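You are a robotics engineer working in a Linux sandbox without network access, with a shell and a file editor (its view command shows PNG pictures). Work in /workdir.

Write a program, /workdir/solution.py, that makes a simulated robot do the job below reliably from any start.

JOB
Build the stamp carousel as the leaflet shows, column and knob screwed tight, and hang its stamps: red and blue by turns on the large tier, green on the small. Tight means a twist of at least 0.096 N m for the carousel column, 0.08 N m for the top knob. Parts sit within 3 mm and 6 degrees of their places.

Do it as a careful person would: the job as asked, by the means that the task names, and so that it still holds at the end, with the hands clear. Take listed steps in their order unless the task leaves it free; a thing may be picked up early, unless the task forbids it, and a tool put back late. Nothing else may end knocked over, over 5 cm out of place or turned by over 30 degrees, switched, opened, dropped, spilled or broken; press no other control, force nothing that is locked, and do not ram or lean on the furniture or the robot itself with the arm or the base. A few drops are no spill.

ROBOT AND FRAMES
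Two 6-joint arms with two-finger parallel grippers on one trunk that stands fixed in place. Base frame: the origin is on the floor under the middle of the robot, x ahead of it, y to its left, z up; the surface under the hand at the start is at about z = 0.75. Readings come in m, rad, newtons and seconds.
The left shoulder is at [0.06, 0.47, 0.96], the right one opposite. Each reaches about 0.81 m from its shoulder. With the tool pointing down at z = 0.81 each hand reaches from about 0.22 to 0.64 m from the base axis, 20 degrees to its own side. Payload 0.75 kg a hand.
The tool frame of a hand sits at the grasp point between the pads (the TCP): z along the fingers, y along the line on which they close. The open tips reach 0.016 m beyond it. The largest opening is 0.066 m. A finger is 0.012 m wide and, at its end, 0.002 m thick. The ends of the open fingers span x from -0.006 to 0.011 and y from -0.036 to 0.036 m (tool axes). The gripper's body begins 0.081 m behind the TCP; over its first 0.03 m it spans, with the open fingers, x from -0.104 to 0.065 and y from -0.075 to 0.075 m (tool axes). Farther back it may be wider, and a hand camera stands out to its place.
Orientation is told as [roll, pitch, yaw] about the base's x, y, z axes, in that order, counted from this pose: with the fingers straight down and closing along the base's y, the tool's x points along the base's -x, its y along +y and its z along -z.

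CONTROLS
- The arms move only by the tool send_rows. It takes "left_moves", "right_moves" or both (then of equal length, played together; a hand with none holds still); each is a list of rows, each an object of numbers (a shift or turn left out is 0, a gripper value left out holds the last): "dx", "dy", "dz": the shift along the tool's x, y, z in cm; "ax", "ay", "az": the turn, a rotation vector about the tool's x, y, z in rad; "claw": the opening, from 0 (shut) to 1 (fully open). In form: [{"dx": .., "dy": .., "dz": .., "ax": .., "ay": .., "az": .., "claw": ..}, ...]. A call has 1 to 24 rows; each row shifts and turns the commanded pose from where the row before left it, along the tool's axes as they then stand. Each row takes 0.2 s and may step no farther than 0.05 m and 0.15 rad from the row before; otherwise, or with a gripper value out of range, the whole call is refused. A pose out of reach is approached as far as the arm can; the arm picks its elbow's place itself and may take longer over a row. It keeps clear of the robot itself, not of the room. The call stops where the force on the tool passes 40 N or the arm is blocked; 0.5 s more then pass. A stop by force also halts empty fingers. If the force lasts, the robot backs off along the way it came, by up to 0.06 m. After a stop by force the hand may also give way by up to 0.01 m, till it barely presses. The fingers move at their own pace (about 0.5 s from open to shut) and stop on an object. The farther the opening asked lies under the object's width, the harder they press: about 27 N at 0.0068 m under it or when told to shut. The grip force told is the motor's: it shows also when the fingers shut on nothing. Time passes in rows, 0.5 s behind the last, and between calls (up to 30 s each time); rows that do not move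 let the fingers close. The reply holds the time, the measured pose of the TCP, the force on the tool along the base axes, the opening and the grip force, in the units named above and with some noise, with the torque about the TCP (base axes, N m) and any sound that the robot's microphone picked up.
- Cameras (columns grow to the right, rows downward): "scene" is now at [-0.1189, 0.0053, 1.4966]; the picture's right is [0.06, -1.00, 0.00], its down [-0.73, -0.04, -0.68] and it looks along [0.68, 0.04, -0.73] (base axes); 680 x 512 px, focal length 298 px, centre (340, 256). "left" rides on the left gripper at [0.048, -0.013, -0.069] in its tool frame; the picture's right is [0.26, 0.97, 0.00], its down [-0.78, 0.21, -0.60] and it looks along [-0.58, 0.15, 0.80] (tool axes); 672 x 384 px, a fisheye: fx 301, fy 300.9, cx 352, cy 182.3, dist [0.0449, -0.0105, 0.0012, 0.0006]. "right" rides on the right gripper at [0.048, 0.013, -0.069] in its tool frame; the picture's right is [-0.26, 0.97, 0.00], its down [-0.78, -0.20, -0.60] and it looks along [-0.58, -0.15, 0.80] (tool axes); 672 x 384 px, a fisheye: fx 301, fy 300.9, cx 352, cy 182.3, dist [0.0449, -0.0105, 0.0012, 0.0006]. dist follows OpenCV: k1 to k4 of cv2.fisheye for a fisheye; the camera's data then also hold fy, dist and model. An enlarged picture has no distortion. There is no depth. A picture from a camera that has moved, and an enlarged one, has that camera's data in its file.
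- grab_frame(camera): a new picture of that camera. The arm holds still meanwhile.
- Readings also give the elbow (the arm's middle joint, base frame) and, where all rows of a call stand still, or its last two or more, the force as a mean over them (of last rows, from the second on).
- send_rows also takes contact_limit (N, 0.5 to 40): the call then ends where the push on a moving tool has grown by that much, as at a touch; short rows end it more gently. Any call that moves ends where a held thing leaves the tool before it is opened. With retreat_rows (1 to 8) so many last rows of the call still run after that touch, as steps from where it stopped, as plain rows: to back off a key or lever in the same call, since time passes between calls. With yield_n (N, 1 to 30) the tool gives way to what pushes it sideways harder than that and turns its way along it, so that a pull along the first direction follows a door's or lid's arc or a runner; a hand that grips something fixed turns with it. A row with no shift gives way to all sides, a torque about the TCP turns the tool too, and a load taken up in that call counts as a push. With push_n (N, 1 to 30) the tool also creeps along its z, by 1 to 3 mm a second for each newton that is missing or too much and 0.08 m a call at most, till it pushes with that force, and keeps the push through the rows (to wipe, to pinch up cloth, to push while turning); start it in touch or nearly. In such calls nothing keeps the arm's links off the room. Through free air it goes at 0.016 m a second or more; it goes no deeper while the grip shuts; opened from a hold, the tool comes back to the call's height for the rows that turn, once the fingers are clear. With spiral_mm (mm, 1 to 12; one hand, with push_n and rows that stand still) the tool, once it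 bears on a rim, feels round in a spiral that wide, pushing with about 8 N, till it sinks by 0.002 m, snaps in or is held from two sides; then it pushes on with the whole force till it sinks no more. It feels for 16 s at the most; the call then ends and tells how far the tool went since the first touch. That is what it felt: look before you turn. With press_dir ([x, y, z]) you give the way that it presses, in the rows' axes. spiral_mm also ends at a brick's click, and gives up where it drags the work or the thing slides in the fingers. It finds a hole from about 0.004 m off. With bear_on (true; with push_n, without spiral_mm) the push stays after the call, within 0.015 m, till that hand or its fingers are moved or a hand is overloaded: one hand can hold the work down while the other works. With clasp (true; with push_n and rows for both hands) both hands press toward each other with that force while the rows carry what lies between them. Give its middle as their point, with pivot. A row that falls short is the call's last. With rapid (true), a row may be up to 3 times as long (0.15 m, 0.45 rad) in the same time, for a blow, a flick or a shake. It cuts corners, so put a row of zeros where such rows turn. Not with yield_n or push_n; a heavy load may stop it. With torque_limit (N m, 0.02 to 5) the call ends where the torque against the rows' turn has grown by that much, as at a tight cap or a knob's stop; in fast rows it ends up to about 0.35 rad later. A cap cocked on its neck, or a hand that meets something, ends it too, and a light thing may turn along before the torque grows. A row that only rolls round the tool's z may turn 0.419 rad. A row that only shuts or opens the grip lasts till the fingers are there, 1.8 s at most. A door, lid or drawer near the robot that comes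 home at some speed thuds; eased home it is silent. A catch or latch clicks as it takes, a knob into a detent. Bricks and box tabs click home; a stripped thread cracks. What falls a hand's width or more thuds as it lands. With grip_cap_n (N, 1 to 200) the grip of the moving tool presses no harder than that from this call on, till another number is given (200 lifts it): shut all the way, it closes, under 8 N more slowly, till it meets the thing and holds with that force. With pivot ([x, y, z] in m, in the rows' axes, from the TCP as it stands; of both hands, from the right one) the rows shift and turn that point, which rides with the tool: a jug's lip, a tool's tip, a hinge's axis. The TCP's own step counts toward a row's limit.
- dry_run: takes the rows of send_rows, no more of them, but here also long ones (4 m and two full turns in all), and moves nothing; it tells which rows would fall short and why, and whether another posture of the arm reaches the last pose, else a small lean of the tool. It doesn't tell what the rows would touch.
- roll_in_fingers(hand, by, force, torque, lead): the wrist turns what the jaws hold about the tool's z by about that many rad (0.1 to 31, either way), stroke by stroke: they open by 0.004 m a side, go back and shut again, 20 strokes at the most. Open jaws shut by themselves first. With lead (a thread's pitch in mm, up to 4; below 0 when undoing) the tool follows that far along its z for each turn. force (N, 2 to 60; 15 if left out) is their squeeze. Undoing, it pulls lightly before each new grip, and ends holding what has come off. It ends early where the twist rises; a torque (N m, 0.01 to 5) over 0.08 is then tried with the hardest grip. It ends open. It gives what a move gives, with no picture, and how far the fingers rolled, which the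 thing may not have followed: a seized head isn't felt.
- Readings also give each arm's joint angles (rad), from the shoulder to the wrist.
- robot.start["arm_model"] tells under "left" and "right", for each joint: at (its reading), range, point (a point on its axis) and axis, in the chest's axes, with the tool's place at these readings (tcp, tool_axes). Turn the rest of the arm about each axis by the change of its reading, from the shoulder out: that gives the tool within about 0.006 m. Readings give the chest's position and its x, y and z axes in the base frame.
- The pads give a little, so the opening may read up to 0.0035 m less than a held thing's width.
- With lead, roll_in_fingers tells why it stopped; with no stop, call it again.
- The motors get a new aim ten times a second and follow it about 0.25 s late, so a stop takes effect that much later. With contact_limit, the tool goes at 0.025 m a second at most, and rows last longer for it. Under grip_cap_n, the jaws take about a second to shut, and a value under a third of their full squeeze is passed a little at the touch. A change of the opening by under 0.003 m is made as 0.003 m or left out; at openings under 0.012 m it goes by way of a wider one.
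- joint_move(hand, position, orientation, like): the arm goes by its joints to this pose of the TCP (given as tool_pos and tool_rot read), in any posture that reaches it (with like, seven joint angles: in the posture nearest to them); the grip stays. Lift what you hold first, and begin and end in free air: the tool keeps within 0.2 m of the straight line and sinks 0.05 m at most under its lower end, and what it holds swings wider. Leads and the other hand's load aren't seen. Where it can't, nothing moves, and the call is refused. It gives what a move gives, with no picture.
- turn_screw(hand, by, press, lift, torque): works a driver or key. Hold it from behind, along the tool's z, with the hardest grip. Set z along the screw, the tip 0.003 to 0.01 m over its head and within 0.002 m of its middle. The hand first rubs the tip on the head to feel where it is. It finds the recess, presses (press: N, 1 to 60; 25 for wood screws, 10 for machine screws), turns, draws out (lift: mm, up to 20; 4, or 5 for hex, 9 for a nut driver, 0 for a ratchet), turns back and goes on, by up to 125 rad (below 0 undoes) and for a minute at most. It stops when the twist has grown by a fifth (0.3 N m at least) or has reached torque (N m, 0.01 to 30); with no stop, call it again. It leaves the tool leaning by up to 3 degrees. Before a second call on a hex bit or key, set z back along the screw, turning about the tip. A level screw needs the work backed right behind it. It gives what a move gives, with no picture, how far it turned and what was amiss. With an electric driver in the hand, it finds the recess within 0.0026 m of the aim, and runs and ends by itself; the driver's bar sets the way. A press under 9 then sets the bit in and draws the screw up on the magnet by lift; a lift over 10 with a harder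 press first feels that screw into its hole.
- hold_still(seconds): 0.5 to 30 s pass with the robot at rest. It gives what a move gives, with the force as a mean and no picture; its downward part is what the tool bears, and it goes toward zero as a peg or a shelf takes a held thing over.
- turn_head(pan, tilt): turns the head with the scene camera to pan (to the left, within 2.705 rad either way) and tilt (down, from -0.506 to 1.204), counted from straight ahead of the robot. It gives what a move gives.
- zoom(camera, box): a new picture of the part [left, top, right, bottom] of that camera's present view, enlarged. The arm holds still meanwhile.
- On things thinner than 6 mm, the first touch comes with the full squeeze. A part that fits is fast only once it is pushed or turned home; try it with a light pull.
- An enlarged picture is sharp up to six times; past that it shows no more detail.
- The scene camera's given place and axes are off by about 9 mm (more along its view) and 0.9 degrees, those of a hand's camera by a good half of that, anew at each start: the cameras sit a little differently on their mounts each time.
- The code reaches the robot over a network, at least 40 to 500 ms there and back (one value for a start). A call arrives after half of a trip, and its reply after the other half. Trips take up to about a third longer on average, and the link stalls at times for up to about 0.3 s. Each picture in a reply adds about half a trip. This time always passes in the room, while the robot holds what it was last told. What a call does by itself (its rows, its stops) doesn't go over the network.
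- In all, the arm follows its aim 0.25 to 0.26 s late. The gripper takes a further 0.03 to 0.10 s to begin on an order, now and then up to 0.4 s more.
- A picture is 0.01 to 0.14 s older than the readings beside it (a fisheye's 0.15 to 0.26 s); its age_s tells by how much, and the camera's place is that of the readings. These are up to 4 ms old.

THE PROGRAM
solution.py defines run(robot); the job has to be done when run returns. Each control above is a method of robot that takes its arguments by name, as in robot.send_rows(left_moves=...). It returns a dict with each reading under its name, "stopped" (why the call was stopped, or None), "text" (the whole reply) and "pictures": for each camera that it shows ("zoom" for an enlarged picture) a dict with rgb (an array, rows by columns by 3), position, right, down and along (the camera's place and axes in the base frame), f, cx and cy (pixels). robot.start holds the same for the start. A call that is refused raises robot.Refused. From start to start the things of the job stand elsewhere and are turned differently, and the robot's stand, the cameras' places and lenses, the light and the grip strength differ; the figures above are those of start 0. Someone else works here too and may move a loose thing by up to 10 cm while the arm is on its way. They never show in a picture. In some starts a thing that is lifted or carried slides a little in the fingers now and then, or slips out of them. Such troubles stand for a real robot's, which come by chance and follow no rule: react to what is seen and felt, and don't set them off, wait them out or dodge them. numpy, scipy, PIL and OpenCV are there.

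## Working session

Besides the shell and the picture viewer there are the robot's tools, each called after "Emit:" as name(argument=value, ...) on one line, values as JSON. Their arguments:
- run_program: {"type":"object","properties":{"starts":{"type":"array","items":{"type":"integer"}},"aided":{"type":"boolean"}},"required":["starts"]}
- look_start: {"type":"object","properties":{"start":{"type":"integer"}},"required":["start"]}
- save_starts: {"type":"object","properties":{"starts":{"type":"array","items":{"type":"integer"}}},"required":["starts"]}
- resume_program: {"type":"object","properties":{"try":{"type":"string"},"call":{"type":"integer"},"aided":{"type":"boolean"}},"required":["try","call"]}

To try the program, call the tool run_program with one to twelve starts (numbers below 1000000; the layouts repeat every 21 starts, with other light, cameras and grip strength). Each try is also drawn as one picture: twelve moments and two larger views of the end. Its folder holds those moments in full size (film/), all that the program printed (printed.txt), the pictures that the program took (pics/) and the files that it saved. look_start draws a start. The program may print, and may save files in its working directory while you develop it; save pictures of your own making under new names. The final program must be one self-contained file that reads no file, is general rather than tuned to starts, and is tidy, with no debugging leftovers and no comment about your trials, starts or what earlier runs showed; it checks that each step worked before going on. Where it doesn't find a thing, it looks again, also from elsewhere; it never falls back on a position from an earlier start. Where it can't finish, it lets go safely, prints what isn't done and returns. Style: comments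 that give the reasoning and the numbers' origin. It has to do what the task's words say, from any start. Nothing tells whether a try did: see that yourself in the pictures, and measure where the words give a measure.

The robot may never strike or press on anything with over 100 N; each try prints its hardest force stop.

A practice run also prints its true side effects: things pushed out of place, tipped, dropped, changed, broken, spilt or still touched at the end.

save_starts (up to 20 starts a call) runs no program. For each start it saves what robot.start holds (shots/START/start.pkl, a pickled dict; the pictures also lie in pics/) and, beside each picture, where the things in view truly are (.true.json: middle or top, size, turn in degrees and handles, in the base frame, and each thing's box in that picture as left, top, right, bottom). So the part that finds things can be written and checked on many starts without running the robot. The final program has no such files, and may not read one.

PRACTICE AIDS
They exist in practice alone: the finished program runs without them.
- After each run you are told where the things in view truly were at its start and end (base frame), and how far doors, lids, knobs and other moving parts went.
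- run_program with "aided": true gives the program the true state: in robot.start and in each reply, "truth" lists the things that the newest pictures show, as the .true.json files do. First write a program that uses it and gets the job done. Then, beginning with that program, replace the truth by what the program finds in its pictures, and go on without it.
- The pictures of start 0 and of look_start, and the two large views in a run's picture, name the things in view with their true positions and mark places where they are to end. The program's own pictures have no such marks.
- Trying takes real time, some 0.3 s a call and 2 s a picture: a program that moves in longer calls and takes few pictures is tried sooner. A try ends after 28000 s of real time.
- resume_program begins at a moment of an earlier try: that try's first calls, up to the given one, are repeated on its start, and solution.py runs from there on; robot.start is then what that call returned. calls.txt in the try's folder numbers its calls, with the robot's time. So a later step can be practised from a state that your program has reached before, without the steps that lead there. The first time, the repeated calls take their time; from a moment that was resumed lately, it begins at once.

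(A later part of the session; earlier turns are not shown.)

```bash
cd /workdir && cat src/p4_vision.py src/p5_parts.py
```

```text
# --------------------------------------------------------------------------------------
# Vision. Nothing is told by brightness alone, for the light varies: a shape's outline is
# laid on the picture's edges, first by trying many poses, then by least squares.
# --------------------------------------------------------------------------------------
OPPONENT = np.array([[0.33, 0.34, 0.33], [1, -1, 0], [0.5, 0.5, -1]], np.float32)
FAINT = 0.025           # an edge's step in log brightness per pixel that counts half
Fit = namedtuple("Fit", "pose score seen information")


def told_camera(picture):
    """The camera's pose as the robot tells it, in the base frame."""
    axes = np.array([picture["right"], picture["down"], picture["along"]]).T
    return pose(Rotation.from_matrix(axes).as_matrix(), picture["position"])


class View:
    """A picture and the pose of its camera (x right, y down, z along)."""

    def __init__(self, picture, camera):
        self.camera, self.rgb = camera, np.asarray(picture["rgb"])
        self.focal = np.array([picture["f"], picture.get("fy", picture["f"])])
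        self.centre = np.array([picture["cx"], picture["cy"]]) - 0.5
        self.bend = picture["dist"] if picture.get("model") == "fisheye" else None
        self.size = np.array(self.rgb.shape[1::-1])
        self.covered = np.zeros(self.rgb.shape[:2], np.uint8)
        self.screens = []                       # known things that hide what is behind them
        self._tones, self._grain = {}, {}

    @property
    def eye(self):
        return self.camera[:3, 3]

    def pixels(self, points):
        local = (points - self.eye) @ self.camera[:3, :3]
        if self.bend is None:
            scale = 1 / np.maximum(local[..., 2], 1e-3)
        else:
            out = np.hypot(local[..., 0], local[..., 1]) + 1e-12
            angle = np.arctan2(out, local[..., 2])
            scale = angle * np.polyval([*self.bend[::-1], 1], angle ** 2) / out
        return local[..., :2] * scale[..., None] * self.focal + self.centre

    def pixel_size(self, point):
        return norm(point - self.eye) / self.focal[0]

    def _cells(self, pixels):
        cells = np.clip(pixels + 0.5, 0, self.size - 1).astype(int)
        return cells[..., 1], cells[..., 0]

    def frames(self, pixels):
        """Whether these pixels lie in the picture and not on something that covers it."""
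        inside = ((pixels > 3) & (pixels < self.size - 4)).all(-1)
        return inside & (self.covered[self._cells(pixels)] == 0)

    def hidden(self, points):
        return np.any([np.zeros(len(points), bool)]
                      + [screen.hides(points, self.eye, 0.4 * MM) for screen in self.screens], axis=0)

    def sees(self, points):
        return self.frames(self.pixels(points)) & ~self.hidden(points)

    def colour(self, points):
        """Red against green and yellow against blue where these points appear."""
        return self.tones(2)[self._cells(self.pixels(points))][..., 1:]

    def cover(self, bodies, margin):
        """Leaves out what convex bodies, each given by its corners, fill in the picture."""
        mask = np.zeros_like(self.covered)
        for corners in np.clip(self.pixels(bodies), -20000, 20000).round().astype(np.int32):
            cv2.fillConvexPoly(mask, cv2.convexHull(corners), 1)
        self.covered |= cv2.dilate(mask, np.ones((2 * margin + 1,) * 2))

    def discount(self, shape, T):
        """Leaves out the edges of a known thing, so that they can't pass for another's."""
        mask = np.zeros_like(self.covered)
        mask[self._cells(self.trace(shape, T, 1)[1])] = 1
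        self.covered |= cv2.dilate(mask, np.ones((5, 5)))

    def tones(self, scale):
        """Log brightness, red against green and yellow against blue, blurred to a scale."""
        if scale not in self._tones:
            sharp = np.log(self.rgb.astype(np.float32) + 40) @ OPPONENT.T
            self._tones[scale] = cv2.GaussianBlur(sharp, (0, 0), 0.9 * scale)
        return self._tones[scale]

    def support(self, pixels, normals, scale):
        """From 0 to 1: how clearly an edge with that normal passes through each pixel."""
        if scale not in self._grain:
            gx, gy = (cv2.Sobel(self.tones(scale), -1, *way) * scale / 8 for way in ((1, 0), (0, 1)))
            xx, yy, xy = (gx * gx).sum(2), (gy * gy).sum(2), (gx * gy).sum(2)
            total = xx + yy + FAINT ** 2
            self._grain[scale] = (xx - yy) / total, 2 * xy / total
        cells = self._cells(pixels)
        straight, slant = (part[cells] for part in self._grain[scale])
        nx, ny = normals.T
        return np.maximum(straight * (nx * nx - ny * ny) + slant * 2 * nx * ny, 0)

    def edges(self, pixels, normals, scale, reach):
        """All edges within reach along each normal: their offsets and their weights."""
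        offsets = np.arange(-reach - 1, reach + 1.01, 0.5) * scale
        profile = 0
        for aside in np.array([-1.5, 0, 1.5]) * scale:
            grid = (pixels + aside * normals[:, ::-1] * [1, -1])[:, None]
            grid = (grid + offsets[:, None] * normals[:, None]).astype(np.float32)
            profile = profile + cv2.remap(self.tones(scale), grid, None, cv2.INTER_CUBIC,
                                          borderMode=cv2.BORDER_REPLICATE) / 3
        slope = norm(profile[:, 2:] - profile[:, :-2])
        before, here, after = slope[:, :-2], slope[:, 1:-1], slope[:, 2:]
        peak = np.where((here > before) & (here >= after), here, 0)
        between = 0.25 * scale * (before - after) / np.minimum(before - 2 * here + after, -1e-9)
        return offsets[2:-2] + between * (peak > 0), peak ** 2 / (peak ** 2 + FAINT ** 2)

    def trace(self, shape, T, spacing):
        """The outline of a shape at T: its points, their pixels and its normals there."""
        step = spacing * self.pixel_size(apply(T, shape.height / 2 * EZ))
        edges = carry(T, shape.outline(apply(inv(T), self.eye), step))
        pixels = self.pixels(edges[:, :3])
        ways = unit(self.pixels(edges[:, :3] + 1e-5 * edges[:, 3:]) - pixels)
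        return edges[:, :3], pixels, ways[:, ::-1] * [1, -1]


def scan(shape, T, view, twists, grain, pivot=None):
    """The edge support of a shape at each of many twists away from T, which are about grain
    apart. The outline is worked out once, so the twists have to be moderate."""
    scale = 2 ** int(np.clip(np.round(np.log2(0.6 * grain / view.pixel_size(T[:3, 3]))), 0, 3))
    points, _, normals = view.trace(shape, T, 3 * scale)
    chosen = np.flatnonzero(~view.hidden(points))
    chosen = chosen[::len(chosen) // 200 + 1]
    points, normals = points[chosen], normals[chosen]
    if twists[:, 3:].any():
        pivot = T[:3, 3] if pivot is None else pivot
        points = (points - pivot) @ turn(-twists[:, 3:]) + pivot
    pixels = view.pixels(points + twists[:, None, :3])
    seen = view.frames(pixels)
    # What is out of sight neither helps nor harms, as long as half is in sight.
    enough = np.maximum(seen.sum(1), len(normals) / 2 + 1)
    return (view.support(pixels, normals, scale) * seen).sum(1) / enough


def peaks(scores, places, apart, count):
    """The indices of the best scores whose places differ by more than apart."""
    scores, found = scores.copy(), []
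    while len(found) < count and scores.max() > 0:
        found.append(scores.argmax())
        scores[norm(places - places[found[-1]]) <= apart] = 0
    return found


def align(shape, T, views, freedom, slack, pivot=None):
    """Fits a shape's pose to the edges in the views, starting within slack (m) of the truth.
    Every point may take any edge near it, and the tolerance shrinks step by step, so that
    clutter and shadows drop out. The score is the share of the seen outline that met an edge."""
    pivot = apply(T, shape.height / 2 * EZ) if pivot is None else pivot
    x = np.zeros(freedom.shape[1])
    for share in (1, 0.4, 0.15, 0):
        twist = freedom @ x
        now = moved(T, twist, pivot)
        slopes, offsets, weights, reaches, whole = [], [], [], [], []
        for view in views:
            reach = max(share * slack / view.pixel_size(now[:3, 3]), 2.0)
            scale = 2 ** int(np.clip(np.ceil(np.log2(reach / 8)), 0, 3))
            points, pixels, normals = view.trace(shape, now, 3 * scale)
            seen = np.flatnonzero(view.sees(points))
            every = len(seen) // 700 + 1
            seen = seen[::every]
            whole.append(len(points) / every)
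            if len(seen):
                points, pixels, normals = points[seen], pixels[seen], normals[seen]
                nudged = view.pixels(points[:, None] + 1e-5 * np.eye(3)) - pixels[:, None]
                pull = (nudged * normals[:, None]).sum(-1) / 1e-5
                slopes.append(np.c_[pull, np.cross(points - pivot - twist[:3], pull)] @ freedom)
                offset, weight = view.edges(pixels, normals, scale, 8)
                offsets.append(offset)
                weights.append(weight * (np.abs(offset) < reach + 1))
                reaches.append(np.full(len(seen), reach))
        if not slopes:
            return Fit(T, 0.0, 0.0, None)
        slopes, offsets, weights, reaches = map(np.concatenate, (slopes, offsets, weights, reaches))
        rows, change = np.arange(len(slopes)), np.zeros_like(x)
        for narrowing in np.geomspace(0.7, 0.2, 7):
            width = np.maximum(narrowing * reaches, 0.6)
            miss = offsets - (slopes @ change)[:, None]
            trust = weights / (1 + (miss / width[:, None]) ** 2) ** 2
            best = trust.argmax(1)
            # Neighbouring points err alike, so four of them count as one measurement.
            weighted = slopes.T * trust[rows, best] / (4 * width ** 2)
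            information = weighted @ slopes + np.eye(len(x))
            change = np.linalg.solve(information, weighted @ offsets[rows, best] - x)
        x = x + change
    met = (weights / (1 + (miss / 1.2) ** 4)).max(1)
    return Fit(moved(T, freedom @ x, pivot), met.mean(), len(met) / max(whole), information)


def grid(*axes):
    """All twists that combine one entry of each axis; an axis is (twist, step, steps a side)."""
    twists = np.zeros((1, 6))
    for way, step, count in axes:
        ticks = np.arange(-count, count + 1)[:, None] * step * np.asarray(way)
        twists = (twists[:, None] + ticks).reshape(-1, 6)
    return twists


SHIFT_X, SHIFT_Y, SHIFT_Z, TURN_X, TURN_Y, TURN_Z = np.eye(6)


def locate(shape, T, view, freedom, pivot):
    """Fits a shape that may be anywhere within 2.5 deviations of each freedom."""
    arms = view.trace(shape, T, 6)[0] - pivot
    spans = np.array([norm(way[:3] + np.cross(way[3:], arms)).max() for way in freedom.T])
    grain = 1.5 * MM
    while np.prod(2 * (2.5 * spans // grain) + 1) > 5000:
        grain *= 1.15
    counts = (2.5 * spans // grain).astype(int)
    twists = grid(*zip(freedom.T, grain / spans, counts))
    support = scan(shape, T, view, twists, grain, pivot)
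    starts = twists[peaks(support, twists @ np.linalg.pinv(freedom).T * spans, 2 * grain, 4)]
    return max((align(shape, moved(T, twist, pivot), [view], freedom, 1.3 * grain, pivot + twist[:3])
                for twist in [np.zeros(6), *starts]), key=merit)


def merit(fit):
    """A fit's score, cut down where less than 70 % of the outline was in sight."""
    return fit.score * min(1.0, fit.seen / 0.7)


# --------------------------------------------------------------------------------------
# The loose parts, and how to find them on the board or on the table round it.
# --------------------------------------------------------------------------------------
BOARD_BOX = np.array([(-125, -345, -12), (156, 345, 0)]) * MM
# The squares that are searched: the board and the table before and beside it.
CELLS = np.array([(x, y, 0) for x in range(-125, 176, 60) for y in range(-530, 431, 60)
                  if x < 150 or abs(y) > 340]) * MM
RESTING = spread([EX * 4 * MM, EY * 4 * MM], [EZ * 0.15])


def ground(points):
    """The height of the board or table under these points."""
    low, high = BOARD_BOX
    on_board = ((points[..., :2] > low[:2]) & (points[..., :2] < high[:2])).all(-1)
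    return np.where(on_board, 0.0, low[2])


class Kind:
    """A sort of part. It is gripped at the height grip, where it is width wide, best with the
    tool leaning by lean. On its side, its middle lies at the height lying, and its top end
    droops by an angle."""

    def __init__(self, name, shape, grip, width, lean=0.0, lying=None, droop=0.0, hue=None,
                 twin_ends=False):
        self.name, self.shape, self.hue, self.twin_ends = name, shape, hue, twin_ends
        self.grip, self.width, self.lean = grip * MM, width * MM, lean
        self.middle = shape.height / 2 * EZ
        self.rests = [np.eye(4)]
        if lying:
            self.rests.append(pose(turn(EY * (np.pi / 2 + droop)), lying * MM * EZ)
                              @ pose(t=-self.middle))

    def trials(self, rest):
        """How finely to try its place, and the turns about the vertical to try it at."""
        upright = rest[2, 2] > 0.9
        period = self.shape.period if upright else np.pi * (1 if self.twin_ends else 2)
        arm = max(self.shape.radius, 0 if upright else self.shape.height / 2)
        grain = (5 if arm > 0.05 else 2.5) * MM
        return grain, np.linspace(0, period, int(period * arm / grain / 1.6) + 1, endpoint=False)

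    def painted(self, view, points):
        """Whether the view shows this kind's colour at these points, within 32 degrees of hue."""
        if self.hue is None:
            return np.ones(len(points), bool)
        colour = view.colour(points)
        return colour @ heading(self.hue)[:2] > np.maximum(0.85 * norm(colour), 0.2)


def stamp_kind(name, hue):
    return Kind(name + " stamp", STAMP, 55.5, 21.2, lean=0.6, lying=11.7, droop=0.04,
                hue=np.radians(hue))


KINDS = {kind.name: kind for kind in (
    Kind("large tier", LARGE_TIER, 12, 24),
    Kind("small tier", SMALL_TIER, 11, 24),
    Kind("column", COLUMN, 75, 8, lying=8, droop=0.067),
    stamp_kind("red", 25), stamp_kind("blue", 245), stamp_kind("green", 165),
    Kind("knob", KNOB, 16, 29, lying=14.5),
    Kind("bush", BUSH, 7.5, 20, lying=10, twin_ends=True),
    Kind("sleeve", SLEEVE, 36, 16, lying=8, twin_ends=True))}


def clearest(views, point):
    """The view that has the point nearest its middle."""
    return min(views, key=lambda view: np.abs(view.pixels(point) / view.size - 0.5).max())


def search(kind, rest, views, cells, count):
    """Fits of a part that rests in squares of 6 cm round these points, the best first."""
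    grain, turns = kind.trials(rest)
    square = grid((SHIFT_X, grain, round(0.03 / grain)), (SHIFT_Y, grain, round(0.03 / grain)))
    scores, poses = [], []
    for middle in cells:
        view = clearest(views, middle)
        square[:, 2] = ground(middle + square[:, :3])
        for angle in turns:
            T = pose(turn(angle * EZ), middle) @ rest
            shifts = square[kind.painted(view, apply(T, kind.grip * EZ) + square[:, :3])]
            if len(shifts):
                support = scan(kind.shape, T, view, shifts, grain)
                for k in peaks(support, shifts[:, :2], 0.012, 2):
                    scores.append(support[k])
                    poses.append(shifted(T, shifts[k, :3]))
    if not scores:
        return []
    places = apply(np.array(poses), kind.middle[None])[:, 0]
    fits = [align(kind.shape, poses[k], [clearest(views, places[k])], RESTING, 1.2 * grain)
            for k in peaks(np.array(scores), places, 0.008, count)]
    return sorted(fits, key=merit, reverse=True)
```

```bash
cd /workdir && cat src/p6_arm.py src/p7_bench.py
```

```text
# --------------------------------------------------------------------------------------
# Moving an arm. The joints are soft, so a command a few mm beyond a touch presses with a few
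# newtons, and the readings tell whether the hand got there.
# --------------------------------------------------------------------------------------
OPEN = 0.066
FAST, SLOW = 0.032, 0.008       # m a row, in free air and near things
# Friction holds each joint within a band round its command (rad; the shoulder's is per metre of
# reach), and shoulder and elbow sag by an angle for each metre of lever (rad/m).
FRICTION = np.array([2.3, 27, 7.5, 3.7, 4, 3]) * 1e-3
SAG = np.array([0, 53, 27, 0, 0, 0]) * 1e-3


class Trouble(Exception):
    """A step that can't be done as things stand."""


# The hand behind the fingers, as boxes in the tool frame: rail, housing and two cameras.
HAND_BOXES = np.array([((-26, -76, -115), (26, 76, -81)), ((-30, -40, -160), (30, 40, -115)),
                       ((-112, -24, -155), (-45, 24, -93)), ((26, -32, -115), (68, 32, -64))]) * MM
HAND = np.vstack([box_points(low, high, 17 * MM) for low, high in HAND_BOXES])
FINGER_SLICES = np.array([np.interp(-np.array([16, 10, 3, -5, -13, -21, -33, -45, -57, -69]) * MM,
                                    -FINGER[:, 0], column) for column in FINGER.T]).T


def finger_points(gap):
    corners = finger_corners(gap, FINGER_SLICES)
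    return np.linspace(corners, np.roll(corners, 1, axis=2), 3, endpoint=False).reshape(-1, 3)


class Arm:
    def __init__(self, robot, name):
        self.robot, self.name = robot, name
        self.side = 1 if name == "left" else -1
        self.chain = Chain(robot.start["arm_model"][name], np.array(robot.start["chest position"]))
        self.take(robot.start)
        self.lens = robot.start["pictures"][name]
        mount = inv(self.chain.tool(self.q)) @ told_camera(self.lens)
        self.model = ArmModel(self.chain, np.eye(4), mount)
        self.aim = self.q                       # the angles that the rows so far add up to
        self.sag = SAG.copy()

    def take(self, reply):
        self.reply = reply
        axes = Rotation.from_euler("xyz", reply[self.name + "_tool_rot"]).as_matrix() @ TOOL_DOWN
        self.q = self.chain.angles(pose(axes, reply[self.name + "_tool_pos"]))
        self.gap = reply[self.name + "_finger_gap"]

    @property
    def tool(self):
        return self.model.tool(self.q)

    def levers(self, q):
        """How far the arm's weight acts from shoulder and elbow; 1 for the other joints."""
        elbow, wrist, tcp = (self.chain.links(q)[1] - self.chain.shoulder) @ heading(q[0])
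        hand = 0.6 * wrist + 0.4 * tcp
        return np.array([1, 0.35 * elbow + 0.65 * hand, hand - elbow, 1, 1, 1])

    def friction(self, q):
        reach = norm((self.chain.links(q)[1][1] - self.chain.shoulder)[:2])
        return FRICTION * [1, reach + 0.05, 1, 1, 1, 1]

    def borne(self, q):
        """The command that holds the arm at these angles against its weight."""
        return q - self.sag * self.levers(q)

    def anchor(self, T):
        """Goes by the joints to a pose in the base frame, which also makes the command known."""
        rpy = Rotation.from_matrix(T[:3, :3] @ TOOL_DOWN).as_euler("xyz")
        self.take(self.robot.joint_move(hand=self.name, position=T[:3, 3].tolist(),
                                        orientation=rpy.tolist(),
                                        like=list(self.reply[self.name + "_joint angles"])))
        self.aim = self.chain.angles(T)

    def rows(self, aims):
        rows = []
        for aim in aims:
            step = twist_between(self.chain.tool(self.aim), self.chain.tool(aim))
            parts = int(max(norm(step[:3]) / 0.046, norm(step[3:]) / 0.14)) + 1
            poses = self.chain.tool(np.linspace(self.aim, aim, parts + 1))
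            for D in inv(poses[:-1]) @ poses[1:]:
                values = np.r_[100 * D[:3, 3], rotvec(D[:3, :3])].tolist()
                rows.append(dict(zip(("dx", "dy", "dz", "ax", "ay", "az"), values)))
            self.aim = aim
        return rows

    def send(self, rows, **options):
        for first in range(0, len(rows), 24):
            moves = {self.name + "_moves": rows[first:first + 24]}
            self.take(self.robot.send_rows(**moves, **options))
            note("sent", arm=self.name, aim=self.aim, q=self.q, sag=self.sag)  # dev
            if self.reply["stopped"] or "out of reach" in self.reply["text"]:
                self.aim = self.borne(self.q)
                return False
        return True

    def timed(self, path, pace):
        """A path of angles as one goal a row, so that the hand goes at that pace."""
        poses = self.chain.tool(path)
        steps = np.maximum(norm(np.diff(poses[:, :3, 3], axis=0)) / pace,
                           norm(np.diff(poses[:, :3, :3], axis=0).reshape(-1, 9)) / (5 * pace))
        clock = np.r_[0, np.cumsum(steps + 1e-6)]
        ticks = np.linspace(0, clock[-1], int(clock[-1]) + 2)[1:]
        return np.array([np.interp(ticks, clock, angle) for angle in path.T]).T

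    def follow(self, *legs, gap=None):
        """Goes along legs of (path, pace). The command leads each moving joint by its friction,
        rests at each corner, and at last falls back so that the joints don't creep on."""
        aims = []
        for path, pace in legs:
            goals = self.timed(path, pace)
            speeds = np.diff(np.vstack([path[:1], goals]), axis=0)
            lead = self.friction(goals[-1]) * np.tanh(speeds / 1e-3)
            aims += [self.borne(goal) + ahead for goal, ahead in zip(goals, lead)]
            aims.append(aims[-1])
        rows = self.rows(aims + [aims[-1], self.borne(path[-1])])
        if gap is not None:
            rows[0]["claw"] = gap / OPEN
        if not self.send(rows):
            raise Trouble(f"the {self.name} arm was stopped on its way")

    def line(self, start, end):
        """The angles along a straight move."""
        twist = twist_between(start, end)
        shares = np.linspace(0, 1, int(max(norm(twist[:3]) / 0.008, norm(twist[3:]) / 0.05)) + 2)
        return self.model.angles(np.array([moved(start, share * twist) for share in shares]))

    def move(self, *poses, pace=SLOW, gap=None):
        """Straight moves through these poses."""
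        paths = [self.line(a, b) for a, b in zip((self.tool, *poses), poses)]
        if min(self.model.ease(path).min() for path in paths) < -0.05:
            raise Trouble(f"the {self.name} arm doesn't reach")
        self.follow(*[(path, pace) for path in paths], gap=gap)

    def miss(self, T):
        """From the fingertips to where they would be at T."""
        return apply(T, ArmModel.TIPS) - apply(self.tool, ArmModel.TIPS)

    def learn_sag(self, goal):
        """After a move through free air to these angles."""
        levers = self.levers(goal)
        self.sag += (SAG > 0) * 0.15 * levers * (self.q - goal) / (levers ** 2 + 0.05)

    def settle(self, T, aside=1.0 * MM, upright=1.5 * MM):
        """In free air: moves again till the fingertips are that close to T, for the joints come
        unstuck in jumps of a millimetre or so."""
        for _ in range(6):
            miss = self.miss(T)
            note("settle", arm=self.name, miss=miss, n=_)  # dev
            if norm(miss[:2]) < aside and abs(miss[2]) < upright:
                break
            self.move(T)
            self.learn_sag(self.model.angles(T))

    def grip(self, gap, force=200):
        """Opens the fingers to gap, or with 0 shuts them, no harder than force."""
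        self.send([{"claw": gap / OPEN}] + [{"dx": 0.0}] * 2, grip_cap_n=force)

    def look(self, points=None):
        """A view from the hand camera; given points, enlarged to a square round them."""
        if points is None:
            reply = self.robot.grab_frame(camera=self.name)
        else:
            whole = View(self.lens, self.model.camera(self.q))
            reply = self.robot.zoom(camera=self.name, box=zoom_box(whole, points, square=True))
        picture, = reply["pictures"].values()
        self.q = self.chain.angles(told_camera(picture) @ inv(self.model.told_mount))
        view = View(picture, self.model.camera(self.q))
        note("look", arm=self.name, camera=view.camera, tool=self.tool, q=self.q, gap=self.gap)  # dev
        return view

    def mask_fingers(self, view, tool):
        corners = finger_corners(self.gap, FINGER_SLICES)
        slabs = np.concatenate([corners[:, :-1], corners[:, 1:]], axis=2).reshape(-1, 8, 3)
        view.covered[:] = 0
        view.cover(apply(tool, slabs), 2)


def zoom_box(view, points, square):
    """The box round these points, kept inside the picture."""
    pixels = view.pixels(points)
    low, high = pixels.min(0), pixels.max(0)
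    half = np.full(2, (high - low).max() / 2) if square else (high - low) / 2
    half = np.clip(half, 40, view.size.min() / 2 if square else view.size / 2)
    middle = np.clip((low + high) / 2, half, view.size - half)
    return np.r_[middle - half, middle + half].tolist()


# --------------------------------------------------------------------------------------
# The workplace: where the board and the parts are, and how an arm gets past them.
# --------------------------------------------------------------------------------------
PLATFORM = np.array([(-0.5, -0.7, 0.6), (0.18, 0.7, 0.833)])    # the robot's deck, base frame
RAIL = np.array([(148, -345, 0), (156, 345, 15)]) * MM
# Kept clear of: the leaflet, which leans back behind the rail, and the things further back.
BACKDROP = np.array([[(175, -260, -12), (900, 260, 70)], [(188, -260, 70), (900, 260, 150)],
                     [(203, -260, 150), (900, 260, 330)], [(190, -900, -12), (900, -260, 45)],
                     [(290, -900, -12), (900, 900, 450)]]) * MM
LOOSE = spread(np.eye(3) * 0.015, np.eye(3) * 0.04)
SPECK = np.array([0.3 * MM] * 3 + [0.7e-3] * 3)     # no fit to the board is truly better than this


class Part:
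    def __init__(self, kind, T, score):
        self.kind, self.pose, self.score = kind, T, score
        self.hold = None                        # while it is held, its pose in the tool frame

    @property
    def middle(self):
        return apply(self.pose, self.kind.middle)

    @property
    def solid(self):
        return self.kind.shape.solid.at(self.pose)


class Bench:
    def __init__(self, robot):
        self.robot = robot
        self.arms = [Arm(robot, "left"), Arm(robot, "right")]
        self.loose, self.fitted = [], []
        self.base = np.eye(4)                   # the robot's base frame in the world
        self.lens = robot.start["pictures"]["scene"]

    # ---- the scene camera

    def scene(self, points=None):
        """A view from the scene camera; given points, enlarged to the box round them."""
        if points is None:
            reply = self.robot.grab_frame(camera="scene")
        else:
            whole = View(self.lens, self.base @ told_camera(self.lens))
            reply = self.robot.zoom(camera="scene", box=zoom_box(whole, points, square=False))
        picture, = reply["pictures"].values()
        view = View(picture, self.base @ told_camera(picture))
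        note("look", arm="scene", camera=view.camera)  # dev
        return view

    def mask_deck(self, view, margin):
        deck = box_points(PLATFORM[0] * [0, 1, 0] + [0, 0, 0.82], PLATFORM[1] + margin * EX, 2)
        view.cover(apply(self.base, deck)[None], 1)

    def overview(self):
        """Three enlarged pictures that cover the searched squares and a standing column."""
        return [self.scene(box_points((-0.16, y - 0.19, -0.012), (0.19, y + 0.19, top), 1))
                for y, top in ((0.28, 0.1), (-0.04, 0.07), (-0.37, 0.06))]

    def find_board(self):
        """Takes the board's frame for the world's."""
        view = self.scene()
        self.mask_deck(view, 0.02)
        guess = pose(t=(0.42, 0.05, 0.762))     # the table's 0.75 and the board's thickness
        twists = grid((SHIFT_X, 0.008, 24), (SHIFT_Y, 0.008, 40), (TURN_Z, 0.04, 6))
        support = np.concatenate([scan(BOARD, guess, view, some, 0.008)
                                  for some in np.array_split(twists, 12)])
        fit = max((align(BOARD, moved(guess, twists[k]), [view], LOOSE, 0.02)
                   for k in peaks(support, twists[:, :2], 0.03, 5)), key=merit)
        self.base = inv(fit.pose)
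        views = self.overview()
        for view in views:
            self.mask_deck(view, 0.02)
        fit = align(BOARD, np.eye(4), views, LOOSE, 0.008)
        note("board", score=fit.score, base=inv(fit.pose) @ self.base)  # dev
        if fit.score < 0.75:
            raise Trouble("the board with the base isn't to be seen")
        self.base = inv(fit.pose) @ self.base
        for view in views:
            view.camera = inv(fit.pose) @ view.camera
        for arm in self.arms:
            arm.model.base = self.base
        return views

    def survey(self, views, wanted):
        """Finds the wanted number of loose parts of each kind in these views. Distinct kinds come
        first and are masked, so that the plain ones aren't seen in them."""
        for view in views:
            self.mask_deck(view, 0)
            view.discount(BOARD, np.eye(4))
            for solid in [BASE.solid] + [part.solid for part in self.fitted]:
                view.cover(solid.corners(24), 1)
        found, doubts = [], {name: [] for name in KINDS}

        def lacking(kind):
            return wanted.get(kind.name, 0) - sum(part.kind is kind for part in found)

        def accept(kind, fits, least):
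            for fit in sorted(fits, key=merit, reverse=True):
                part = Part(kind, fit.pose, merit(fit))
                if lacking(kind) and part.score > least and not any(
                        other.solid.distance(part.middle) < kind.width / 3 for other in found):
                    found.append(part)
                    for view in views:
                        view.cover(part.solid.corners(12), 2)

        # True fits score 0.75 to 0.95 and chance ones up to 0.65. Doubtful ones are kept too,
        # for every part is looked at from close by before it is gripped.
        for posture in (0, 1):
            for kind in KINDS.values():
                if lacking(kind) and posture < len(kind.rests):
                    fits = search(kind, kind.rests[posture], views, CELLS, 40)
                    doubts[kind.name] += fits
                    accept(kind, fits, 0.7)
        for kind in KINDS.values():
            accept(kind, doubts[kind.name], 0.55)
        note("survey", parts=[(p.kind.name, p.pose, p.score) for p in found])  # dev
        return found

    # ---- keeping clear

    def obstacles(self, *but):
        stands = [(*arm.chain.shoulder[:2], 0.8, *arm.chain.shoulder[:2], 1.0, 0.075)
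                  for arm in self.arms]
        parts = [part.solid for part in self.loose + self.fitted if part not in but]
        return Rods.join([BASE.solid, Rods(stands).at(self.base)] + parts)

    def room(self, points, obstacles):
        """How far each point is from the things that stand up from the board and the table."""
        gaps = [box_distance(points, box) for box in (RAIL, *BACKDROP)]
        gaps.append(box_distance(apply(inv(self.base), points), PLATFORM))
        gaps.append(obstacles.near(points, 0.06).distance(points))
        return np.min(gaps, axis=0)

    @staticmethod
    def height(points):
        """How far each point is from the board and the table."""
        return np.minimum(box_distance(points, BOARD_BOX), points[..., 2] - BOARD_BOX[0, 2])

    def clearance(self, arm, q, gap, obstacles, load=None):
        """For each set of angles, the least room round the arm and its load (tool frame). Over the
        board and the table, whose height is well known, 2 mm count as much as 10 mm elsewhere."""
        tools, joints = arm.model.tool(q), arm.model.joints(q)
        own = np.vstack([HAND, finger_points(gap)] + ([] if load is None else [load]))
        links = np.hstack([np.linspace(joints[:, 0], joints[:, 1], 8, axis=1),
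                           apply(tools, np.array([(0, 0, -0.17)]))])
        # A thin rod would pass between the hand's points, so it is tried against the boxes.
        thin = obstacles.rows[(obstacles.radius < 5 * MM) & (obstacles.length > 0.05)]
        rod = np.linspace(thin[:, :3], thin[:, 3:6] + 10 * MM * EZ, 16).reshape(-1, 3)
        least = []
        for T, link in zip(tools, links):
            points = apply(T, own)
            body = box_distance(apply(inv(T), rod)[:, None], HAND_BOXES.swapaxes(0, 1))
            least.append(min(self.room(points, obstacles).min(), 5 * self.height(points).min(),
                             self.room(link, obstacles).min() - 0.035, body.min(initial=1) - 2 * MM))
        return np.array(least)

    def travel(self, arm, goal, obstacles, gap=None, load=None, margin=0.012):
        """To a pose in free air: up, across and down, as low as there is room, so that a part
        that slips out has not far to fall."""
        start = arm.tool
        width = arm.gap if gap is None else max(gap, arm.gap)
        ends = self.clearance(arm, arm.model.angles(np.array([start, goal])), width, obstacles, load)
        for rise in np.arange(0, 0.3, 0.025):
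            level = min(start[2, 3], goal[2, 3]) + rise
            up, down = (self.raised(arm, T, level) for T in (start, goal))
            across = np.linspace(up[-1], down[-1], int(np.abs(up[-1] - down[-1]).max() / 0.03) + 2)
            legs = [(up, ends[0]), (across, margin), (down[::-1], ends[1])]
            if all(self.clearance(arm, path, width, obstacles, load).min()
                   > min(margin, room) - 2 * MM for path, room in legs):
                arm.follow(*[(path, FAST) for path, _ in legs if np.ptp(path, axis=0).any()], gap=gap)
                return arm.learn_sag(down[0])
        raise Trouble(f"the {arm.name} arm finds no way")

    @staticmethod
    def raised(arm, T, level):
        """The angles along a rise from T to a level, as far as the arm reaches."""
        if level <= T[2, 3]:
            return arm.model.angles(T)[None]
        path = arm.line(T, shifted(T, (level - T[2, 3]) * EZ))
        good = np.r_[True, arm.model.ease(path[1:]) > 0]
        return path[np.minimum.accumulate(good)]

    @staticmethod
    def parking(arm):
        """Beside the arm's own shoulder, out of the scene camera's way (base frame)."""
        return pose(tool_axes(arm.side * 0.5, 0), arm.chain.shoulder + (0.17, arm.side * 0.17, 0.12))

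    def park(self, arm):
        self.travel(arm, self.base @ self.parking(arm), self.obstacles(), margin=0.025)

    # ---- calibrating an arm

    def viewpoints(self, arm, count):
        """Poses well clear of everything from which the hand camera sees the mat between the
        fingers, as unlike one another in their joint angles as can be."""
        shoulder = apply(self.base, arm.chain.shoulder)
        places = [np.array([x, arm.side * y, z]) for x in (-0.13, -0.06, 0.01)
                  for y in (-0.06, 0.03, 0.12, 0.21, 0.3) for z in (0.15, 0.21, 0.27)]
        poses = np.array([pose(tool_axes(bearing(place - shoulder) + yaw, lean), place)
                          for place in places for yaw in (-1.3, -0.65, 0, 0.65, 1.3)
                          for lean in (-0.15, 0.2, 0.55)])
        q = arm.model.angles(poses)
        q = q[arm.model.ease(q) > 0.12]
        view = View(arm.lens, arm.model.mount())
        arm.mask_fingers(view, np.eye(4))
        mat = box_points((-0.075, -0.075, 0), (0.075, 0.075, 0), 0.03)
        q = q[view.frames(view.pixels(apply(inv(arm.model.tool(q)), mat))).mean(1) > 0.7]
        q = q[self.clearance(arm, q, OPEN, self.obstacles()) > 0.05]
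        chosen = [arm.model.tool(q)[:, 2, 3].argmax()]
        while len(chosen) < count:
            chosen.append(norm((q[:, None] - q[chosen]) * [2, 2, 2, 1, 1, 1]).min(1).argmax())
        return q[chosen]

    @staticmethod
    def sight_fingers(arm, view):
        """Measures where the fingertips are before the hand camera."""
        fingers = finger_shape(arm.gap)
        freedom = spread(np.eye(3) * 6 * MM)
        twists = grid(*[(way, 2 * MM, 6) for way in (SHIFT_X, SHIFT_Y, SHIFT_Z)])
        support = scan(fingers, arm.tool, view, twists, 2 * MM)
        fit = max((align(fingers, moved(arm.tool, twists[k]), [view], freedom, 2 * MM)
                   for k in peaks(support, twists, 4 * MM, 4)), key=merit)
        show("fingers", view, fingers, fit)  # dev
        if fit.score > 0.6:
            arm.model.tips_seen.append(apply(inv(view.camera) @ fit.pose, ArmModel.TIPS))
        return fit.pose

    def sight_board(self, arm):
        """Measures the hand camera's pose by the board's edges and refits the arm's model."""
        view = arm.look()
        arm.mask_fingers(view, self.sight_fingers(arm, view))
        starts = [np.zeros(6)]
        if len(arm.model.sightings) < 4:        # until then it may be off by 7 degrees
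            twists = grid(*[(way, 0.016, 8) for way in (TURN_X, TURN_Y, TURN_Z)])
            support = scan(BOARD, np.eye(4), view, twists, 0.016 * norm(view.eye), view.eye)
            starts += list(twists[peaks(support, twists, 0.035, 4)])
        fit = max((align(BOARD, moved(np.eye(4), twist, view.eye), [view], LOOSE,
                         0.05 * norm(view.eye), view.eye) for twist in starts),
                  key=lambda fit: fit.score * np.sqrt(fit.seen))
        show("board", view, BOARD, fit)  # dev
        if fit.score > 0.6 and arm.model.tips_seen:
            doubt = LOOSE @ inv(fit.information) @ LOOSE.T + np.diag(SPECK ** 2)
            arm.model.sightings.append((arm.q, inv(fit.pose) @ view.camera,
                                        inv(np.linalg.cholesky(doubt))))
            return arm.model.fit()
        return np.zeros(0)

    def calibrate(self, arm):
        agreeing = 0
        for q in self.viewpoints(arm, 16):
            if self.clearance(arm, q[None], OPEN, self.obstacles())[0] > 0.03:
                self.travel(arm, arm.model.tool(q), self.obstacles(), margin=0.04)
                misses = self.sight_board(arm)
                agreeing = max(agreeing, (misses < 2.5).sum())
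                note("calibration", arm=arm.name, misses=misses, errors=arm.model.errors)  # dev
            if agreeing >= 9:
                return self.park(arm)
        raise Trouble(f"the {arm.name} hand camera doesn't make out the board")
```

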